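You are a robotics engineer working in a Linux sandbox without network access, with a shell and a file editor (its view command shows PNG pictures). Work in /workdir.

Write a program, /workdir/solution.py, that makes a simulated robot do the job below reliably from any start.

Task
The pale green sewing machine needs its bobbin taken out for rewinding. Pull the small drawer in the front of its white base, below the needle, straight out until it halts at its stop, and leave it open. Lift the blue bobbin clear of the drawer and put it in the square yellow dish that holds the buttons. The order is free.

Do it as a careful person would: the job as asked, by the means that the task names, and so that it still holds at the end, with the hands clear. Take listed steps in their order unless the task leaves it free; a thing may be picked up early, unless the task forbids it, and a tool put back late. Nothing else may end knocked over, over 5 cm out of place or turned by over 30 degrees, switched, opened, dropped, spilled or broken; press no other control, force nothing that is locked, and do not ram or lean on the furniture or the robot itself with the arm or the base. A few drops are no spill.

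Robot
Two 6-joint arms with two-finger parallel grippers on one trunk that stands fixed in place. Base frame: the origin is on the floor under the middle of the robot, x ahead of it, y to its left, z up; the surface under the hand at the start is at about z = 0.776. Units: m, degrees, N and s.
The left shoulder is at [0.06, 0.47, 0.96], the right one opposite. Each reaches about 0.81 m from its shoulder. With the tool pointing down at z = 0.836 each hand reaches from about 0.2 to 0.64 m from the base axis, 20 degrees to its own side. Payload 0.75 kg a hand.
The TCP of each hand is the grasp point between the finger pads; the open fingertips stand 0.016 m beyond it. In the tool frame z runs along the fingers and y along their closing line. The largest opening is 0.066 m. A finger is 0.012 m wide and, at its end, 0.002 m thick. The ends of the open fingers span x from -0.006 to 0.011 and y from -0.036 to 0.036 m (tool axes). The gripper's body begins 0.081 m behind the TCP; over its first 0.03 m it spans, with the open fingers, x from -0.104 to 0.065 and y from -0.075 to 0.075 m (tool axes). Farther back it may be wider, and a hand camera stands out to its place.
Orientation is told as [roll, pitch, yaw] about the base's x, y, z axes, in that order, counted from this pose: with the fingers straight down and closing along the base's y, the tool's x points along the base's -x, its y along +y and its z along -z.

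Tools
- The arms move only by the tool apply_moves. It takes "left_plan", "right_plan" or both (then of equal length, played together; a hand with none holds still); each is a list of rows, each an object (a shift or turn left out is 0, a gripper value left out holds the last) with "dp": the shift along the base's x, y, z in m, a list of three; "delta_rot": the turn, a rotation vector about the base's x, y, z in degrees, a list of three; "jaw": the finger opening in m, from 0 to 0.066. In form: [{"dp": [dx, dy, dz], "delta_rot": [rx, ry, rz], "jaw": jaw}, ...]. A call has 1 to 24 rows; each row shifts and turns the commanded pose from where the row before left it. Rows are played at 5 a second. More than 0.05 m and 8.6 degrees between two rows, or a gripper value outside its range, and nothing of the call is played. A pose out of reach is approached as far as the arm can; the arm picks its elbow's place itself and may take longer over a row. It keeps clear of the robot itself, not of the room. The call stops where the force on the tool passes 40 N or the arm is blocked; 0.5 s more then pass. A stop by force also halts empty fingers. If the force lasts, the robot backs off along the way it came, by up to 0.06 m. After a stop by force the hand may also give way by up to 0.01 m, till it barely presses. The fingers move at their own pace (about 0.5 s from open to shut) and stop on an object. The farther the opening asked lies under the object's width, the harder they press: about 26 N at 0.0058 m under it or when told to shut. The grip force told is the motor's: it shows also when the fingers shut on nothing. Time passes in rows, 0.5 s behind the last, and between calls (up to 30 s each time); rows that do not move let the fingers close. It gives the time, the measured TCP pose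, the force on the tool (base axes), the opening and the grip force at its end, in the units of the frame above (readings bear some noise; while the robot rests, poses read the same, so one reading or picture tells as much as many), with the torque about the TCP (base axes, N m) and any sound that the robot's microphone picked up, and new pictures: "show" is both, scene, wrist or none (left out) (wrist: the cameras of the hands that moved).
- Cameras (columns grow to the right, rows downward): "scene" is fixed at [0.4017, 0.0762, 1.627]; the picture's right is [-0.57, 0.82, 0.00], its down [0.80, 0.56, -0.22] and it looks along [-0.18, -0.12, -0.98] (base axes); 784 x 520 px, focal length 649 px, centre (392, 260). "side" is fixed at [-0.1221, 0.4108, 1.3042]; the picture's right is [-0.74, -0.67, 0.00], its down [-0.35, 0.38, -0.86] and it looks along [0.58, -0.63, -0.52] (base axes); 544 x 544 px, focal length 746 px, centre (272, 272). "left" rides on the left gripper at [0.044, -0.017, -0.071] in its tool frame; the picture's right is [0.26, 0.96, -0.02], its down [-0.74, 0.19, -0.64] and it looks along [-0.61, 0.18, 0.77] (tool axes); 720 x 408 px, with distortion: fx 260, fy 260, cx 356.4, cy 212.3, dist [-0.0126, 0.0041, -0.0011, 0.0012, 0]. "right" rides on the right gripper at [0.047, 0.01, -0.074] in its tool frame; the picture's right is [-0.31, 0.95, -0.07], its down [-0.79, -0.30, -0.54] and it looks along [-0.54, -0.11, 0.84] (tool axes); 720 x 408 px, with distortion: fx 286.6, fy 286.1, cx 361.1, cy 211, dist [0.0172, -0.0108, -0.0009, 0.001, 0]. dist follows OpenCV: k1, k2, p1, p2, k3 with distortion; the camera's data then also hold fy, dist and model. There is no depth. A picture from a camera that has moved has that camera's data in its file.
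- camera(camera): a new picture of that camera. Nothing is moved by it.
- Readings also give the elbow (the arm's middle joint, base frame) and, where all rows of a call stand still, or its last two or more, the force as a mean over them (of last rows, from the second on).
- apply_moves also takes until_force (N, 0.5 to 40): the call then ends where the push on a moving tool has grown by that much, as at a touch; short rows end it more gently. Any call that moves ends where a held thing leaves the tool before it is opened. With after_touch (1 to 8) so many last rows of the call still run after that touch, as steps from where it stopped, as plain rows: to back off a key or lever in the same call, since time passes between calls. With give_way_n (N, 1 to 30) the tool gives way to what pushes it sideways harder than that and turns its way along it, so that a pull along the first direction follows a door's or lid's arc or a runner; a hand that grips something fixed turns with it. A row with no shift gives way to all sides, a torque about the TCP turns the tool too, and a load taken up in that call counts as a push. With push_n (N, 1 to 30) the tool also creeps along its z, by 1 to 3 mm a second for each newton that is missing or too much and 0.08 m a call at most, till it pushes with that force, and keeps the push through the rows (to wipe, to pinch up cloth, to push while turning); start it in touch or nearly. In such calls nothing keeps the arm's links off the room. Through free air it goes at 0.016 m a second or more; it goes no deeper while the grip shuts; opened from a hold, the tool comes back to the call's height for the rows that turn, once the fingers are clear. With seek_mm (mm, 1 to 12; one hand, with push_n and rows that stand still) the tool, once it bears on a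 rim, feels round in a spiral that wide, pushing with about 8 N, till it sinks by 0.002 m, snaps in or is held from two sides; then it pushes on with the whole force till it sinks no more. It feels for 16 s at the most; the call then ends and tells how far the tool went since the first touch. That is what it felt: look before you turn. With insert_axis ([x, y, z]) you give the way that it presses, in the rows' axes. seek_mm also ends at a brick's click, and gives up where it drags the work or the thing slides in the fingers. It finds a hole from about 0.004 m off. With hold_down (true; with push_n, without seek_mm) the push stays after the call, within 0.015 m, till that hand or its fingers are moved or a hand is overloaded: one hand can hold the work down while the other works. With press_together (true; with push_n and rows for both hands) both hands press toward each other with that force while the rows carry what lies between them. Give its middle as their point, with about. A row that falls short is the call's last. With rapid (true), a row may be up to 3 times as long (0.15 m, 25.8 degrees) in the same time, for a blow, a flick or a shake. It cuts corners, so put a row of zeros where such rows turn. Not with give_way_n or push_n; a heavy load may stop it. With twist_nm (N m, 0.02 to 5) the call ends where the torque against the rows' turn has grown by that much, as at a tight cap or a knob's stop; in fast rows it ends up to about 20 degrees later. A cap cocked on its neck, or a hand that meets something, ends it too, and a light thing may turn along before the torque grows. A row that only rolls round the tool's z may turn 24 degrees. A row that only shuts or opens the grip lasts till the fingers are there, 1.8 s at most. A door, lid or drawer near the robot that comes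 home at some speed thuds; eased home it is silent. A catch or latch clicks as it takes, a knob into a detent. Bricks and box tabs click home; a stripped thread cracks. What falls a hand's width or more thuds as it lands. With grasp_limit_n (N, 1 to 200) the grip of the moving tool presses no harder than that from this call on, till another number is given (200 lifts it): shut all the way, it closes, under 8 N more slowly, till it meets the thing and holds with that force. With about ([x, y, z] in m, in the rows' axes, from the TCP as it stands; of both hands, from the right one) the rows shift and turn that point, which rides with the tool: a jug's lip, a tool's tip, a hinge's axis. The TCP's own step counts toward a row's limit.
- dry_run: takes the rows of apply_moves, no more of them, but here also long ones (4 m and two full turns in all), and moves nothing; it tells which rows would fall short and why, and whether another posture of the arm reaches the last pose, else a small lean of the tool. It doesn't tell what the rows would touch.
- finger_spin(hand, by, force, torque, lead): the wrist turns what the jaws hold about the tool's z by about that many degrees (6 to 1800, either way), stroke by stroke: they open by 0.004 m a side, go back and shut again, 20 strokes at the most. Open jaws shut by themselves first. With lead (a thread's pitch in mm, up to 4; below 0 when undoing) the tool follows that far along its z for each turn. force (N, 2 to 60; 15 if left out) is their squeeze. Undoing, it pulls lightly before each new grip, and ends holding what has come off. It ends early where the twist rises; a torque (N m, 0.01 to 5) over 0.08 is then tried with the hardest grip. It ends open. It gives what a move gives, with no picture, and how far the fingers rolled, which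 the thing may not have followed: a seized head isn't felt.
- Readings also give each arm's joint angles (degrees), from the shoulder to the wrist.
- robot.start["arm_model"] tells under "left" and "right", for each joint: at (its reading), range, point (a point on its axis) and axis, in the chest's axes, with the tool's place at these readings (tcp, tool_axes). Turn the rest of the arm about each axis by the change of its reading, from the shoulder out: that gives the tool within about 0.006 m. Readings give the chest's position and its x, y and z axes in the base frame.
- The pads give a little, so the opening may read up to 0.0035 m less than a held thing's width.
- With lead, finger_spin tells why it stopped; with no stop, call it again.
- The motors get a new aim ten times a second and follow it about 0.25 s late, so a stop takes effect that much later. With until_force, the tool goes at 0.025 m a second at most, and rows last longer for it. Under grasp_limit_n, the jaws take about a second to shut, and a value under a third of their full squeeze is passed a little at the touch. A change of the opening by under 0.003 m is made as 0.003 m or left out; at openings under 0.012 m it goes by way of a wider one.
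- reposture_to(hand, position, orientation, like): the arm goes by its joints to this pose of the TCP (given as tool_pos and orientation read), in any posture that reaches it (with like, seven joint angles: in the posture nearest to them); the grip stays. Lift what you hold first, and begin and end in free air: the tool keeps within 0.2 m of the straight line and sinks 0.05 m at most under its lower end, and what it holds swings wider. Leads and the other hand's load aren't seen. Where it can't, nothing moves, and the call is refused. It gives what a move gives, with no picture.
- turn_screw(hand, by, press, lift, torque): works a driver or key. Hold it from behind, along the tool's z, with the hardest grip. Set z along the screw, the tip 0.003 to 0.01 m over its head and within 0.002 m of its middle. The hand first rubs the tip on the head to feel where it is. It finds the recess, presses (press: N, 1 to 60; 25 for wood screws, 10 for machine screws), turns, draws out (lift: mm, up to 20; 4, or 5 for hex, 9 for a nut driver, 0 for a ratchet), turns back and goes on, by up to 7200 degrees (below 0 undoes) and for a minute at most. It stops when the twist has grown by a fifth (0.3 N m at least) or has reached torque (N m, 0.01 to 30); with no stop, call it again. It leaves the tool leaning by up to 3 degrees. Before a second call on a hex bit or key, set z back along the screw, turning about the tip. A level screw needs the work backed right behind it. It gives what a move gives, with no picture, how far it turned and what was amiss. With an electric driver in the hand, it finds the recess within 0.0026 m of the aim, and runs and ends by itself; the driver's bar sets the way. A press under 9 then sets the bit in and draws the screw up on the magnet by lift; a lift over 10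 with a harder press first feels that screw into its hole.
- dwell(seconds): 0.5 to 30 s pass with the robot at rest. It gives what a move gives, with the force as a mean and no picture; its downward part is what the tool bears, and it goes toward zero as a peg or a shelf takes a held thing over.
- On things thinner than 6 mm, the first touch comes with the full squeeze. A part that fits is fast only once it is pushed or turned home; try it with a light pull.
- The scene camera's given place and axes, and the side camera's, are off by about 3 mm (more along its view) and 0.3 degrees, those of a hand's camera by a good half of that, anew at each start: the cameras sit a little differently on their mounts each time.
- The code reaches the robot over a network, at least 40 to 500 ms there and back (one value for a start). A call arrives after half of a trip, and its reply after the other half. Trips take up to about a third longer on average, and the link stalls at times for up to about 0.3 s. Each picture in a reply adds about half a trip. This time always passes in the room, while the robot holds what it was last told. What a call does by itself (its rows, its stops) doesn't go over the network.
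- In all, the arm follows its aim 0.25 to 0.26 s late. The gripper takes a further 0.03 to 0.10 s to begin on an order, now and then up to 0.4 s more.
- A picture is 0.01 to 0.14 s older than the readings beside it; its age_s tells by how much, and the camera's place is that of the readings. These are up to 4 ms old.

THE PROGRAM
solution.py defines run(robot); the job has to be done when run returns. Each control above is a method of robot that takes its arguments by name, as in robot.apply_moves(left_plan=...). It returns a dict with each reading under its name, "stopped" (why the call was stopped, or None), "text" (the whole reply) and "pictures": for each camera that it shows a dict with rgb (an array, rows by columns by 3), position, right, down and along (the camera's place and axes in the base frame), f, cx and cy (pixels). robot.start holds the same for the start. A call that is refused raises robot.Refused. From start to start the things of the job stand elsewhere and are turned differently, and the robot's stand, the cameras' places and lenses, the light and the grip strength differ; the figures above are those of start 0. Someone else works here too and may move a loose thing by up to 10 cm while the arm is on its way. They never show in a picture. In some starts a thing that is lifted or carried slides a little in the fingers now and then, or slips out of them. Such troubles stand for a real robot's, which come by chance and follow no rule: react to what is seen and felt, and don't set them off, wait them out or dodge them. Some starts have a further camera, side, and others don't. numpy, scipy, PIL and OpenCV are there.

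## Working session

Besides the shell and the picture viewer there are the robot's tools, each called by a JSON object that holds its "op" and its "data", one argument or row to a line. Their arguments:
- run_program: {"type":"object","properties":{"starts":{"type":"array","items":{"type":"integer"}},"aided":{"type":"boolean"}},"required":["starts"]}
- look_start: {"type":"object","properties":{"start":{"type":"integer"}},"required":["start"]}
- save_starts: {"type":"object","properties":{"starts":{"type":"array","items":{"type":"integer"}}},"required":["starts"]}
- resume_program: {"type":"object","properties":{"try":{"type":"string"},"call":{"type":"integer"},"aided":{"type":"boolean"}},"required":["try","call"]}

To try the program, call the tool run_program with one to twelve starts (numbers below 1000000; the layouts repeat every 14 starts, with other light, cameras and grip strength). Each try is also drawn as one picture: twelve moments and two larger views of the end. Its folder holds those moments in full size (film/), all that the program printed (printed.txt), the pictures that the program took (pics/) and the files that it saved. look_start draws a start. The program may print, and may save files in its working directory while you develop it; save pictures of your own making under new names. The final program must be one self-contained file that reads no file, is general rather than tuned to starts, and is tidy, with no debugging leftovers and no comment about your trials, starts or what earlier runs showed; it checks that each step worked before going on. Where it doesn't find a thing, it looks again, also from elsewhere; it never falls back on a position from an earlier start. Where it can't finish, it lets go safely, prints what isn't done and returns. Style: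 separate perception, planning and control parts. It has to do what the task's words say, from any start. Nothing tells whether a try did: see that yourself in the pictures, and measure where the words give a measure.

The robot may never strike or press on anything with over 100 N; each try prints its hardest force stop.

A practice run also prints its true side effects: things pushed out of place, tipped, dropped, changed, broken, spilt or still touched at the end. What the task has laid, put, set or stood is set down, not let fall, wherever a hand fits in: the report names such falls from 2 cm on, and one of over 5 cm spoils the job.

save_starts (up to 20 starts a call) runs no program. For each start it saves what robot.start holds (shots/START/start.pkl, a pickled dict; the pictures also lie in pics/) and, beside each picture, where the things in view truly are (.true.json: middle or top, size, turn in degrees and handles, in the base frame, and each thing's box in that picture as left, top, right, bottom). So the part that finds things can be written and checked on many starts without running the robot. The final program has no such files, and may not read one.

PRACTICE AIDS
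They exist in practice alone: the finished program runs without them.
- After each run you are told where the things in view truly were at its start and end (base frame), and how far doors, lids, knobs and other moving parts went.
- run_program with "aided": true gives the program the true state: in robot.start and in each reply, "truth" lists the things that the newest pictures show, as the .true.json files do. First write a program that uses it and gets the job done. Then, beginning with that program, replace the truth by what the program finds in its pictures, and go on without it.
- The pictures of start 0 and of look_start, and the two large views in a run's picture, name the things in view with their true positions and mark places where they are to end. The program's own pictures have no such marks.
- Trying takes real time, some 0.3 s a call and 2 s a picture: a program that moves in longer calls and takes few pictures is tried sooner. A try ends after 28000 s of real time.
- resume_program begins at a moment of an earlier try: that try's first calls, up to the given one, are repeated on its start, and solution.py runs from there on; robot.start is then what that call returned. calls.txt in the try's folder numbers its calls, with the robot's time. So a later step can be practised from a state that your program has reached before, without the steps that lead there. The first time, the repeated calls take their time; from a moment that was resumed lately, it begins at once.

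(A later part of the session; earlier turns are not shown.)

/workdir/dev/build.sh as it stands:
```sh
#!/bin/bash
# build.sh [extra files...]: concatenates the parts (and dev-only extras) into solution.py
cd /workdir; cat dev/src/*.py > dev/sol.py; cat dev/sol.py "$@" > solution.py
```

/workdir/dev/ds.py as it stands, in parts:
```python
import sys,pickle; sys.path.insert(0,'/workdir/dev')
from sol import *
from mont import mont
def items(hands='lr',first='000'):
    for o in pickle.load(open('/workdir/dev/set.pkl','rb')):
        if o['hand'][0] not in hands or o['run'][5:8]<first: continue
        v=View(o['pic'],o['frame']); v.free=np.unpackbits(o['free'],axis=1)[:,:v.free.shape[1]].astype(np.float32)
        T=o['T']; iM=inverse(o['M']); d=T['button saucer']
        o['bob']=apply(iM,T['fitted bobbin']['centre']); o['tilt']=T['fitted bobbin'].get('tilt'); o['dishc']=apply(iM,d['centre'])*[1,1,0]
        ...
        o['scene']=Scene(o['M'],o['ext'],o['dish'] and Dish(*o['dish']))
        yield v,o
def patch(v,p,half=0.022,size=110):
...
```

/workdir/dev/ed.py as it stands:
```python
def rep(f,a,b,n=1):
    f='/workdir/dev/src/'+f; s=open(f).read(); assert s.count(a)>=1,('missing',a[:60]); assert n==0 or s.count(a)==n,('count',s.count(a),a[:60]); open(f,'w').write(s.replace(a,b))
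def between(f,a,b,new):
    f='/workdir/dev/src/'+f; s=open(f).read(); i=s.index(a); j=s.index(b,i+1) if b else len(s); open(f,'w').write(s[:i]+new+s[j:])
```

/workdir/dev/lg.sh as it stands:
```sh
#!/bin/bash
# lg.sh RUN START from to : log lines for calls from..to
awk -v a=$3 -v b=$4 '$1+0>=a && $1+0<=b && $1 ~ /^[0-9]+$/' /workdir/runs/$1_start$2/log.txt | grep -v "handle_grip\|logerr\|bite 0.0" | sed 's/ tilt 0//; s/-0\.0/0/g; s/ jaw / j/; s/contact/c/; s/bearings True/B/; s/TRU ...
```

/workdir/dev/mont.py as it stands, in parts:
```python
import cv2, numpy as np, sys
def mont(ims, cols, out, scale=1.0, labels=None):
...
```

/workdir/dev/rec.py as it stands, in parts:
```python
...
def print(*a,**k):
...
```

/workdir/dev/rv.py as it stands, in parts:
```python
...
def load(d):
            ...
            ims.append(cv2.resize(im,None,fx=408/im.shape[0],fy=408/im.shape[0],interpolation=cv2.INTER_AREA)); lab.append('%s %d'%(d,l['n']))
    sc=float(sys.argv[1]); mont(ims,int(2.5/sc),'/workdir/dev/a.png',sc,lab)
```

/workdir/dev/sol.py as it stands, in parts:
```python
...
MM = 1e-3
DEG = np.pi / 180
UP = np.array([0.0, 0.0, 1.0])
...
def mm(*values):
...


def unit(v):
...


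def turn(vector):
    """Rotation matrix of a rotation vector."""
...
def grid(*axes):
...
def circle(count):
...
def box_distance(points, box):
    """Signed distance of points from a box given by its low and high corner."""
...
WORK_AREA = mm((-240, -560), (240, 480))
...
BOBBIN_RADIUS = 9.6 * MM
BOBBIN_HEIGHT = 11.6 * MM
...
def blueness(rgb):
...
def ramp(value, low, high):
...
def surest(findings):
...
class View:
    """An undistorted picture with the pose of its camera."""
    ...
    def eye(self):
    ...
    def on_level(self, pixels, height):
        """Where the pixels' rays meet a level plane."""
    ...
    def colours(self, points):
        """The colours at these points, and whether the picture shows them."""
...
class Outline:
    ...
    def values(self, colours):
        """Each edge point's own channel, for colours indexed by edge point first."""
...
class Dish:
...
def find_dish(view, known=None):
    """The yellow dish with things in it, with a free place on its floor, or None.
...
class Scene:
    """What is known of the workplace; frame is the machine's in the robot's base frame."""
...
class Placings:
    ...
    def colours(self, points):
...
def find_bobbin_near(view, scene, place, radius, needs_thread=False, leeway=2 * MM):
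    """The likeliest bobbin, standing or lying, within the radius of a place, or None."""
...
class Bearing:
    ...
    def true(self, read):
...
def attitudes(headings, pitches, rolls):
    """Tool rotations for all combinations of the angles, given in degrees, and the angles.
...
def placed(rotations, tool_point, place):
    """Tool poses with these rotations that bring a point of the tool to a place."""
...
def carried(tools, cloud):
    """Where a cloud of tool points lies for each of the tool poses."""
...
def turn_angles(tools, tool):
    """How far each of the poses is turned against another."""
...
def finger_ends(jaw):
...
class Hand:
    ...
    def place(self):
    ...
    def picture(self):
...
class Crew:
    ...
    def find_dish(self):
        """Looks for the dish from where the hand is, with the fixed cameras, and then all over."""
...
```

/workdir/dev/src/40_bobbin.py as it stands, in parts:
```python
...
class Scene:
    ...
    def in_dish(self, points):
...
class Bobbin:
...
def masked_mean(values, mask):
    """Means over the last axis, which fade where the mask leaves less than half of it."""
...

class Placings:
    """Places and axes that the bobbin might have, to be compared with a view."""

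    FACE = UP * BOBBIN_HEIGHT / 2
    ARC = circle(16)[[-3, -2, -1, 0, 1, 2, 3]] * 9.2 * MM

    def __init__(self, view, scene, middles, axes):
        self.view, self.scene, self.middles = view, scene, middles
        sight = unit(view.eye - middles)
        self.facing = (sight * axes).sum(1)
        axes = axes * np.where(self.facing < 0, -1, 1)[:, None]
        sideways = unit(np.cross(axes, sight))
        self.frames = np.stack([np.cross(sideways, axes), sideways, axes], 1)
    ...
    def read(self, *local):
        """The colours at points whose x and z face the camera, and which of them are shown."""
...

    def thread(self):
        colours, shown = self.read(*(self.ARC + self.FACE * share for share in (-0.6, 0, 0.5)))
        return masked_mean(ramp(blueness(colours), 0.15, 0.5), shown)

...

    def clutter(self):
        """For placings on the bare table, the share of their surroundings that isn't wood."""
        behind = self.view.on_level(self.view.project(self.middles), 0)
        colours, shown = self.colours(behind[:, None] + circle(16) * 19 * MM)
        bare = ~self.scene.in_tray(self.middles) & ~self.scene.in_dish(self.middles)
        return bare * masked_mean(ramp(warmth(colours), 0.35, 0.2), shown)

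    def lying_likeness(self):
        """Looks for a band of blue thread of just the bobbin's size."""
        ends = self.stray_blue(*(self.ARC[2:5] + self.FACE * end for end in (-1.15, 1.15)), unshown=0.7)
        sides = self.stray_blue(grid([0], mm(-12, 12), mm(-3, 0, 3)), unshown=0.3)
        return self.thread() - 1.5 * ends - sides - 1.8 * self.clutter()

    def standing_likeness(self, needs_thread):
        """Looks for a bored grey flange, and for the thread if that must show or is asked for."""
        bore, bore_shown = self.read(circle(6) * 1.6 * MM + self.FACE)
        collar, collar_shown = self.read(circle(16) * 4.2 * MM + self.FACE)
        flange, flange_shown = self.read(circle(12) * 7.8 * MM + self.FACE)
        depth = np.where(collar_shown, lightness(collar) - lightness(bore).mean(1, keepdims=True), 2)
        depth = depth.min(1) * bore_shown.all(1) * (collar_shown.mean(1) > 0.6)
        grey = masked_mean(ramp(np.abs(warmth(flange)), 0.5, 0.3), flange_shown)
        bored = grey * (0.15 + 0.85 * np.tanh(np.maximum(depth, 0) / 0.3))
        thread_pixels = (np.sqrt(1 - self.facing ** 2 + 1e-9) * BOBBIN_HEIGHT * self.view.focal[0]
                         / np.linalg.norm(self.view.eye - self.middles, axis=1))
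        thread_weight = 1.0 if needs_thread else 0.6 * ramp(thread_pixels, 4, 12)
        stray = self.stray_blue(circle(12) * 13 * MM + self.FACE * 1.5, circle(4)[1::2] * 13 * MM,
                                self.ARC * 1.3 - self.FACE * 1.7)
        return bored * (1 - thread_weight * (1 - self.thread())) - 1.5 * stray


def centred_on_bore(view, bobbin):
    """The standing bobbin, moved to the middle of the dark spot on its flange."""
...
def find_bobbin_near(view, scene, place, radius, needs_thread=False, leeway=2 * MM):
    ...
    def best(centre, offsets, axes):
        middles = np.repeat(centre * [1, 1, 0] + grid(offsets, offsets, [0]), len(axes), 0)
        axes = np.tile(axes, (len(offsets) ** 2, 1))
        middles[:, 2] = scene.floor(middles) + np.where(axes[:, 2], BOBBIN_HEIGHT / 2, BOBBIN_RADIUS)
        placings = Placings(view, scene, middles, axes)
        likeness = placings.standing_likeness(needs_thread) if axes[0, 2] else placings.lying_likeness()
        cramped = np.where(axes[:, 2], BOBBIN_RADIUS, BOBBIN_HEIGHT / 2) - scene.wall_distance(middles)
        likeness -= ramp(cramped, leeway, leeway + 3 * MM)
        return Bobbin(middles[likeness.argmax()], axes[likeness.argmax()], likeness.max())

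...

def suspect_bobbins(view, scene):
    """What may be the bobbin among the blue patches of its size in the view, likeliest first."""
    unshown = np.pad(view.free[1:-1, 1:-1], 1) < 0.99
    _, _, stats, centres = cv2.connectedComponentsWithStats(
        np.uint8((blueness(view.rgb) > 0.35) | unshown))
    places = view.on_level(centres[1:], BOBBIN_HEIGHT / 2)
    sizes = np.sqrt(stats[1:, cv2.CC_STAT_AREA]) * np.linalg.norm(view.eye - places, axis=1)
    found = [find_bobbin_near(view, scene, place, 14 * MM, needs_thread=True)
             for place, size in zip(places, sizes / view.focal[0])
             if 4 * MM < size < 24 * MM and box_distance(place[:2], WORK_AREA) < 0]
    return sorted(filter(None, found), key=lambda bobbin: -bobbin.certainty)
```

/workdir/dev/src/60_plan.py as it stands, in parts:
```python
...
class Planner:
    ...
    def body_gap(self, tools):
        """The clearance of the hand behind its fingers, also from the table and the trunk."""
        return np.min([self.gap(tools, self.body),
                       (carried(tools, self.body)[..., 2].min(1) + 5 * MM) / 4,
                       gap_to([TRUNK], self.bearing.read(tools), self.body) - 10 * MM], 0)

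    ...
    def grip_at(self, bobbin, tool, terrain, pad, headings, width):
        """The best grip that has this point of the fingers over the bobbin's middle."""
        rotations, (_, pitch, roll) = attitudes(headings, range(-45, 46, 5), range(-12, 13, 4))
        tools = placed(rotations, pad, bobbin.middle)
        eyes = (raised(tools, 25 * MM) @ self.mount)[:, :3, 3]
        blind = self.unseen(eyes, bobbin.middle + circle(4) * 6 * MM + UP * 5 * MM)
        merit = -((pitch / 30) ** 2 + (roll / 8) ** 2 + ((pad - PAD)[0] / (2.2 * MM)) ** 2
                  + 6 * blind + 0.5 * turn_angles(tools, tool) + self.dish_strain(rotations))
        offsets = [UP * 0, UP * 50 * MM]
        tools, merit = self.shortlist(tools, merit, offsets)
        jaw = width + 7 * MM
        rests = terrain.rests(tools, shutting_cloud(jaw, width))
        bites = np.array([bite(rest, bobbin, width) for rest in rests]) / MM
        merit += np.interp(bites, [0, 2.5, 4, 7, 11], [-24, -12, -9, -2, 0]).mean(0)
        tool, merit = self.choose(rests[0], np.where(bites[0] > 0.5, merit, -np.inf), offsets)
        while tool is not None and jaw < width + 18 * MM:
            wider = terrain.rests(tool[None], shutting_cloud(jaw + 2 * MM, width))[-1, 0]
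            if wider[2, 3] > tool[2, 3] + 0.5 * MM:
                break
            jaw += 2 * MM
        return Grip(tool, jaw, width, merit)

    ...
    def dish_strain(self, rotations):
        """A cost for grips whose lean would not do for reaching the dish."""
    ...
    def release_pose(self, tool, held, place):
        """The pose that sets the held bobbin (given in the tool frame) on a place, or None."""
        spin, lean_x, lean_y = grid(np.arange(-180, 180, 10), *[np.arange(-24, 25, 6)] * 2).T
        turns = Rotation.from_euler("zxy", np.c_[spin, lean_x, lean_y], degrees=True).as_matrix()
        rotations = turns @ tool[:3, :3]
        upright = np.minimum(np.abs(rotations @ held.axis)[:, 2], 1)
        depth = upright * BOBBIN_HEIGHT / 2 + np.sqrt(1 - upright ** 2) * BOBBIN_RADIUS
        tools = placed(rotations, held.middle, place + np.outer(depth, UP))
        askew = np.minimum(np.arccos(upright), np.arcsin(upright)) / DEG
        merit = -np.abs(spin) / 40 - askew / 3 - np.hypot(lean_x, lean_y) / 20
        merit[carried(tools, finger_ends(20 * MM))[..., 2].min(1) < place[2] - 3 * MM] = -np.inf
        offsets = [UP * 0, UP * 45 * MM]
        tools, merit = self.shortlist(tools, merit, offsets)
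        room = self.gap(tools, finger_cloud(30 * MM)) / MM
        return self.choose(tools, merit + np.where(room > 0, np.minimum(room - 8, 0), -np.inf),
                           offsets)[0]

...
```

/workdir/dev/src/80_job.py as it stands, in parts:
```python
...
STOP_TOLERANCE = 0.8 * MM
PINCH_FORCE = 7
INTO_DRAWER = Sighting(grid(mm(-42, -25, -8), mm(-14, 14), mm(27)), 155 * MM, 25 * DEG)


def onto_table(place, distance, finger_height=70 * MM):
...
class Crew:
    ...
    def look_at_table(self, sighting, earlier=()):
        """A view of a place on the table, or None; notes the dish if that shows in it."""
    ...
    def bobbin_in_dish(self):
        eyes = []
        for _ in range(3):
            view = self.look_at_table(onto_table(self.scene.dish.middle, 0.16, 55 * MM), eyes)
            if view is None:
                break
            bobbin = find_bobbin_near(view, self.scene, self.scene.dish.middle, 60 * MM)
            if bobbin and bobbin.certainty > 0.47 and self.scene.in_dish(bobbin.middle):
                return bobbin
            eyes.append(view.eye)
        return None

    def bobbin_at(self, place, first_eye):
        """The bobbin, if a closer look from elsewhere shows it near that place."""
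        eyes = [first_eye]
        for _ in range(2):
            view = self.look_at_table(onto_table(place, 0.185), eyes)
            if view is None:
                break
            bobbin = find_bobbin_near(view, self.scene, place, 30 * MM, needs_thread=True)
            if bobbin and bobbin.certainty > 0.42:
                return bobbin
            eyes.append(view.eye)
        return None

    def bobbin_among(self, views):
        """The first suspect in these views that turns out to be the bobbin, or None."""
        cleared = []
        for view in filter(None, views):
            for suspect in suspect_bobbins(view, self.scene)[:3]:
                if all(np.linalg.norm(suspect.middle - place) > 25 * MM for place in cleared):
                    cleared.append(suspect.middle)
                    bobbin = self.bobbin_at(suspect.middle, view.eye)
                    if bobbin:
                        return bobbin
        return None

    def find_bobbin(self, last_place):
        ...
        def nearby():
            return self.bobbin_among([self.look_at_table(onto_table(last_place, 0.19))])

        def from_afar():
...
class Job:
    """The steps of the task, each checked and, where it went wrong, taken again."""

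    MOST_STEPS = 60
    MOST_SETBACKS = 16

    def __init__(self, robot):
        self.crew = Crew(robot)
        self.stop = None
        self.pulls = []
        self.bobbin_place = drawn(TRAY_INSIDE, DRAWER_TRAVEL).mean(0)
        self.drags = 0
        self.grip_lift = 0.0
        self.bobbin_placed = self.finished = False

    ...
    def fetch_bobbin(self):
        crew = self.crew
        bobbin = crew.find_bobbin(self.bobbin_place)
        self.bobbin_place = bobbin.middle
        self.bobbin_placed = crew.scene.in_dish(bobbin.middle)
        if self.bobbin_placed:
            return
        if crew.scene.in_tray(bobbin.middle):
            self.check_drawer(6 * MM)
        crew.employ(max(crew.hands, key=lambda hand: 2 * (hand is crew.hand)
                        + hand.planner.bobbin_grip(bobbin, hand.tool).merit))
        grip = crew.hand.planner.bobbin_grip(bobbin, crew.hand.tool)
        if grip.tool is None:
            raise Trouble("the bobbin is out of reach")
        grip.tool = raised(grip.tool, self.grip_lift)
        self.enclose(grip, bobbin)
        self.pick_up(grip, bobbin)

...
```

```bash
cd /workdir && cat > dev/tmp.py <<'EOF'
import sys; sys.path.insert(0,'dev')
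from rv import *
from ds import patch
R,V=load('015:105'); ims=[];lab=[]
for v in V:
    n=v.l['n']
    if n<118 or n>285: continue
    p=mm(-64,-174,6) if n<218 else mm(-102,-104,6)
    if n in(277,285): p=mm(-55,-215,13)
    if not v.colours(p[None])[1][0] or (v.l['hand'][0] in 'lr' and np.linalg.norm(v.eye-p)>.215): continue
    S=Scene(np.eye(4),.054,v.l['dish'] and Dish(*v.l['dish']))
    b=find_bobbin_near(v,S,p,.025); c=find_bobbin_near(v,S,p,.025,True)
    ims.append(patch(v,b.middle if b else p,.03)); lab.append('%d %.2f %.2f'%(n,b.certainty if b else 0,c.certainty if c else 0))
mont(ims,11,'dev/a.png',1,lab)
EOF
python dev/tmp.py; python - <<'EOF'
import json,glob
for f in sorted(glob.glob('/workdir/shots/[0-3]/pics/*scene.true.json')):
    T=json.load(open(f)); T=T if isinstance(T,list) else list(T.values())[0]
    print([(t['name'][-6:],t.get('size')) for t in T if t.get('name') in('sewing button','thread spool')][:3])
EOF
```

```text
Traceback (most recent call last):
  File "<stdin>", line 4, in <module>
TypeError: 'float' object is not iterable
```

View /workdir/dev/a.png

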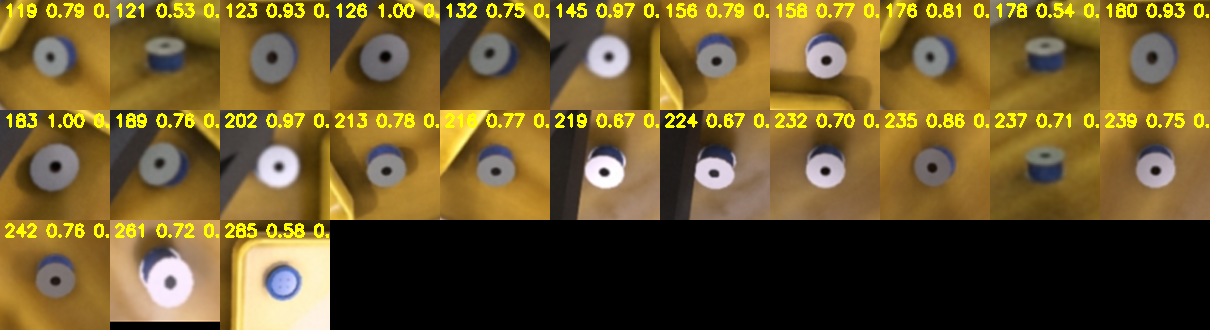

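```bash
cd /workdir && cat > dev/mk_blue.py <<'EOF'
"""crops round all blue patches (and the true bobbin outside the tray) -> dev/blue.pkl"""
import sys,glob,pickle; sys.path.insert(0,'/workdir/dev')
from rv import *
out=[]
for d in sorted(glob.glob('/workdir/runs/0[1-9]*_start*/rec.pkl')):
    d=d[9:-8]
    try: R,V=load(d)
    except Exception: continue
    seen=[]
    for v in V:
        l=v.l
        if l['hand'][0] not in 'lr' or not l['dish'] or l['jaw']<.022: continue
        if any(np.abs(v.eye-e).max()<.012 for e in seen): continue
        seen.append(v.eye)
        _,_,st,ce=cv2.connectedComponentsWithStats(np.uint8((blueness(v.rgb)>.3)&(v.free>.99)))
        P=v.on_level(ce[1:],.008); D=np.linalg.norm(v.eye-P,axis=1); sz=np.sqrt(st[1:,4])*D/v.focal[0]
        k=(sz>.004)&(sz<.03)&(D<.27)&(box_distance(P[:,:2],mm((-62,-30),(10,30)))>0)&(box_distance(P[:,:2],WORK_AREA)<0)
        if not k.any(): continue
        dish=find_dish(v,Dish(*l['dish'])) or Dish(*l['dish'])
        for c,p,dist in zip(ce[1:][k],P[k],D[k]):
            r=int(.05*v.focal[0]/dist*1.4); x0,y0=max(int(c[0])-r,0),max(int(c[1])-r,0); sl=np.s_[y0:int(c[1])+r,x0:int(c[0])+r]
            out.append(dict(name='%s:%s %d'%(d[6:8],d.split('start')[1],l['n']),rgb=np.float16(v.rgb[sl]),free=v.free[sl]>.99,centre=v.centre-[x0,y0],focal=v.focal,frame=v.frame,p=p,e=l['e'],dish=(dish.frame,dish.side)))
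pickle.dump(out,open('/workdir/dev/blue.pkl','wb')); print(len(out))
EOF
time python dev/mk_blue.py; cat >> dev/ds.py <<'EOF'
def blues():
    for o in pickle.load(open('/workdir/dev/blue.pkl','rb')):
        v=View.__new__(View); v.rgb=np.float32(o['rgb']); v.free=np.float32(o['free']); v.centre,v.focal,v.frame=o['centre'],o['focal'],o['frame']
        yield v,Scene(np.eye(4),o['e'],Dish(*o['dish'])),o
EOF
cat > dev/t_blue.py <<'EOF'
from ds import *
R=[]
for v,S,o in blues():
    b=find_bobbin_near(v,S,o['p'],.012,True)
    if b: R.append((b.upright,b.certainty,patch(v,b.middle,.018,60),o['name']))
R.sort(key=lambda r:(r[0],-r[1])); print(len(R))
mont([r[2] for r in R],20,'/workdir/dev/a.png',1,['%s%.2f'%('LS'[int(r[0])],r[1]) for r in R])
EOF
cat > dev/tmp.py <<'EOF'
import sys; sys.path.insert(0,'dev')
from ed import *
B='40_bobbin.py'
rep(B,'[[-3, -2, -1, 0, 1, 2, 3]] * 9.2 * MM','[[-3, -2, -1, 0, 1, 2, 3]] * 8.8 * MM')
rep(B,'ARC = circle(16)','ARC = circle(20)')
rep(B,'for end in (-1.15, 1.15))','for end in (-1.05, 1.05))')
rep(B,'(1 - self.thread()))','ramp(self.thread(), 0.45, 0.05))')
EOF
python dev/tmp.py; dev/build.sh; cd dev; time python t_blue.py
```

```text
463
65
real	1m59.832s
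user	1m56.052s
sys	0m7.769s

real	0m52.672s
user	0m51.169s
sys	0m0.847s
```

View /workdir/dev/a.png

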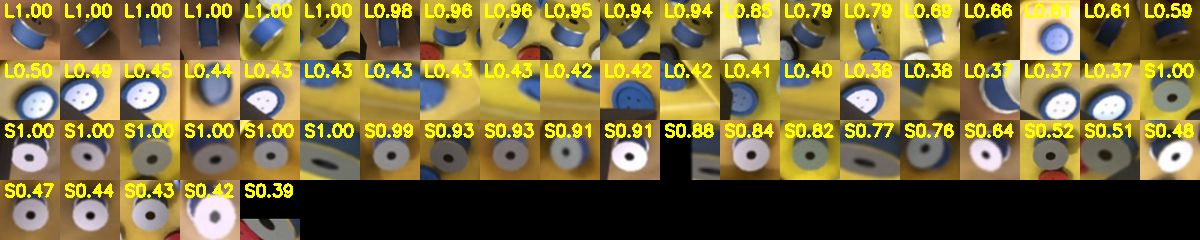

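```bash
cd /workdir && cat > dev/tmp.py <<'EOF'
import sys; sys.path.insert(0,'dev')
from ed import *
B='40_bobbin.py'
between(B,'    def thread(self)','    def clutter','''    def blue(self, *local, least=0.1):
        """How blue the view is at those points, from 0 to 1, and which of them are shown."""
        colours, shown = self.read(*local)
        return ramp(blueness(colours), least, least + 0.25), shown

    def thread(self):
        return masked_mean(*self.blue(*(self.ARC + self.FACE * share for share in (-0.6, 0, 0.5))))

''')
between(B,'        ends = self.stray_blue','        return self.thread()','''        ends = filled_mean(*self.blue(*(self.ARC[2:5] + self.FACE * end for end in (-1.05, 1.05))), 0.7)
        sides = filled_mean(*self.blue(grid([0], mm(-12, 12), mm(-3, 0, 3))), 0.3)
''')
between(B,'        stray = self.stray_blue','        return bored *','''        stray = filled_mean(*self.blue(circle(12) * 13 * MM + self.FACE * 1.5, circle(4)[1::2] * 13 * MM,
                                       self.ARC * 1.35 - self.FACE * 1.7, least=0.25), 0.0)
''')
rep(B,'''class Placings:''','''def filled_mean(values, mask, filling):
    """Means over the last axis, with the filling in place of what the mask leaves out."""
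    return np.where(mask, values, filling).mean(-1)


class Placings:''')
EOF
python dev/tmp.py; dev/build.sh; cd dev; time python t_blue.py
```

```text
70
real	0m50.045s
user	0m48.661s
sys	0m0.702s
```

View /workdir/dev/a.png

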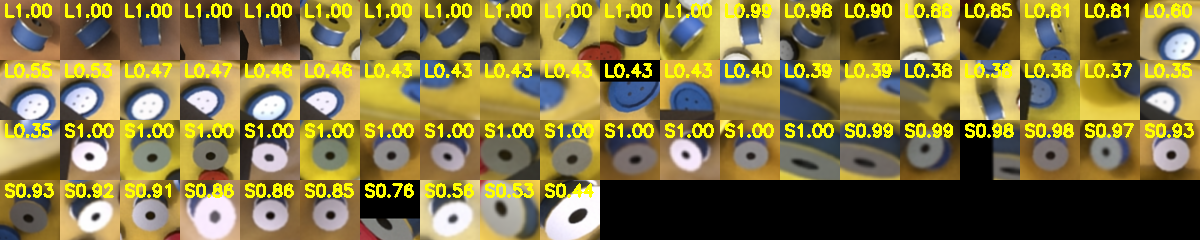

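```bash
cd /workdir && cat > dev/tmp.py <<'EOF'
import sys; sys.path.insert(0,'dev')
from ed import *
B='40_bobbin.py'; P='60_plan.py'; J='80_job.py'
rep(B,'- 1.8 * self.clutter()','- 1.8 * self.clutter() - 0.25')
between(B,'        return Bobbin(middles[likeness.argmax()]','\n\ndef suspect_bobbins','''        top = likeness.argmax()
        as_good = ((likeness > likeness[top] - 0.03) & (axes @ axes[top] > 0.8)
                   & (np.linalg.norm(middles - middles[top], axis=1) < 4 * MM))
        return Bobbin(middles[as_good].mean(0), unit(axes[as_good].mean(0)), likeness[top])

    fine = np.arange(-2, 2.1, 0.5) * MM
    standing = best(place, np.arange(-radius, radius, 1.2 * MM), UP[None])
    standing = centred_on_bore(view, best(standing.middle, fine, UP[None]))
    lying = best(place, np.arange(-radius, radius, 2.5 * MM), circle(16)[:8])
    lying = best(lying.middle, fine, [turn(UP * a * DEG) @ lying.axis for a in range(-18, 19, 4)])
    found = surest([standing, lying])
    return found if found.certainty > 0.35 else None
''')
rep(B,'(blueness(view.rgb) > 0.35)','(blueness(view.rgb) > 0.3)')
rep(B,'if 4 * MM < size','if 3 * MM < size')
rep(P,'''(carried(tools, self.body)[..., 2].min(1) + 5 * MM) / 4,''','''np.interp(lowest, mm(0, 15, 42, 55, 115), mm(0, 5, 6.5, 15, 30)),''')
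rep(P,'''also from the table and the trunk."""
''','''also from the trunk.

        Close to the table, where unknown things may stand, the clearance counts as small.
        """
        lowest = carried(tools, self.body)[..., 2].min(1)
''')
rep(P,'''self.dish_strain(rotations))
''','''self.dish_strain(rotations))
        if not bobbin.upright:
            # To be stood up later, it must be held by its rims with the hand pitched far over.
            merit -= 9 * ramp(np.abs(pitch - 5), 27, 0) if width > BOBBIN_HEIGHT else 14
''')
between(P,'''        """The pose that sets the held bobbin''','        merit[carried(tools, finger_ends(20','''        """The pose that stands the held bobbin (given in the tool frame) on a place, or None.

        Tilted by up to about 50 degrees it settles on its flange; beyond that it is laid down.
        """
        rotations, _ = attitudes(range(-180, 180, 10), range(-45, 46, 5), range(-24, 25, 4))
        tilt = np.arccos(np.minimum(np.abs(rotations @ held.axis)[:, 2], 1))
        depth = np.cos(tilt) * BOBBIN_HEIGHT / 2 + np.sin(tilt) * BOBBIN_RADIUS
        tools = placed(rotations, held.middle, place + np.outer(depth, UP))
        merit = (-turn_angles(tools, tool) / (40 * DEG)
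                 - np.interp(tilt / DEG, [0, 15, 40, 50, 60, 90], [0, 5, 8, 16, 32, 22]))
''')
between(J,'    def bobbin_at','    def bobbin_among','''    def bobbin_at(self, place, earlier=()):
        """The bobbin, if a close look shows it near that place."""
        eyes = list(earlier)
        for _ in range(2):
            view = self.look_at_table(onto_table(place, 0.185), eyes)
            if view is None:
                break
            bobbin = find_bobbin_near(view, self.scene, place, 35 * MM, needs_thread=True)
            if bobbin and bobbin.certainty > SURE:
                return bobbin
            eyes.append(view.eye)
        return None

''')
rep(J,'self.bobbin_at(suspect.middle, view.eye)','self.bobbin_at(suspect.middle, [view.eye])')
rep(J,'bobbin.certainty > 0.47 and','bobbin.certainty > SURE and')
rep(J,'PINCH_FORCE = 7\n','PINCH_FORCE = 7\nSURE = 0.47\n')
rep(J,'''            return self.bobbin_among([self.look_at_table(onto_table(last_place, 0.19))])
''','''            return self.bobbin_at(last_place) or self.bobbin_among([self.hand and self.hand.picture()])
''')
rep(J,'''        self.drags = 0
        self.grip_lift''','''        self.drags = self.rightings = 0
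        self.grip_lift''')
rep(J,'''        self.bobbin_placed = crew.scene.in_dish(bobbin.middle)
        if self.bobbin_placed:
            return
''','''        if crew.scene.in_dish(bobbin.middle):
            self.bobbin_placed = bobbin.upright or self.rightings == self.MOST_RIGHTINGS
            self.rightings += 1
            if self.bobbin_placed:
                return
''')
rep(J,'    MOST_SETBACKS = 16\n','    MOST_SETBACKS = 18\n    MOST_RIGHTINGS = 4\n')
EOF
python dev/tmp.py; dev/build.sh dev/rec.py; dev/lg.sh 015 101 8 25 | grep -v "creep\|picture\|dish" | cut -c1-110; for a in "101 70 74" "105 45 49" "111 41 45" "111 60 64" "111 83 88"; do echo; dev/lg.sh 015 $a | grep "desc\|shut\|bite"; done
```

```text
 8 machine ('(356.1 -244.9 778.0)', 'err', '')
 10 == open_drawer
 10 bobbin_grip L None j26.2 merit -inf
 10 bobbin_grip R h-15 p25 r0 j26.2 merit -5.9
 14 go l (-43.6 37.0 113.1) h60 p-50 r-30 miss (-0.1 1.4 -2.4) j66.0 
 15 bearings False q 0.22 ext 0.0 jump (0.0 0.0 0.0) (0.0 0.0 0.0)
 17 go l (6.6 50.2 97.8) h120 p-50 r30 miss (-1.6 -1.8 9.9) j65.5 
 18 bearings False q 0.37 ext 0.0 jump (0.0 0.0 0.0) (0.0 0.0 0.0)
 19 go l (-21.7 28.3 117.1) h105 p-50 r0 miss (5.1 3.6 -3.3) j66.0 
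 20 bearings False q 0.36 ext 0.0 jump (0.0 0.0 0.0) (0.0 0.0 0.0)
 20 >> Setback: the drawer is not where it was expected
 22 open_by (0.007,) -> 66.0 0.1 (-14.7 34.3 109.3)
 23 == survey
 24 !! TEXT ['left hand out of reach, approached as far as the arm can: row 2 (row 2: the arm would meet the o
 24 urge (-48.1 0.0 117.6) -> (-21.4 38.2 95.8) (13.8 -25.0 -5.0)

 72 descended (-17.8 9.3 29.8) miss (-0.4 0.0 -0.8)
 74 shut (7,) -> 23.5 5.4 (-19.5 15.4 28.7)

 47 descended (-25.0 -11.4 30.4) miss (-0.7 -0.4 0.1)
 49 shut (7,) -> 22.8 5.0 (-28.4 -14.9 29.6)

 43 descended (-13.5 10.0 28.4) miss (-0.7 -0.5 -1.6)
 45 shut (7,) -> 24.4 5.4 (-17.5 14.2 27.6)

 62 descended (-15.5 13.8 29.5) miss (-0.3 -1.1 -0.2)
 64 shut (7,) -> 22.8 6.3 (-18.6 14.8 26.7)

 84 descended (-14.7 14.1 31.0) miss (0 0.1 0.3)
 86 shut (7,) -> 20.5 4.9 (-15.5 12.8 28.4)
 86 bite 1.5
```

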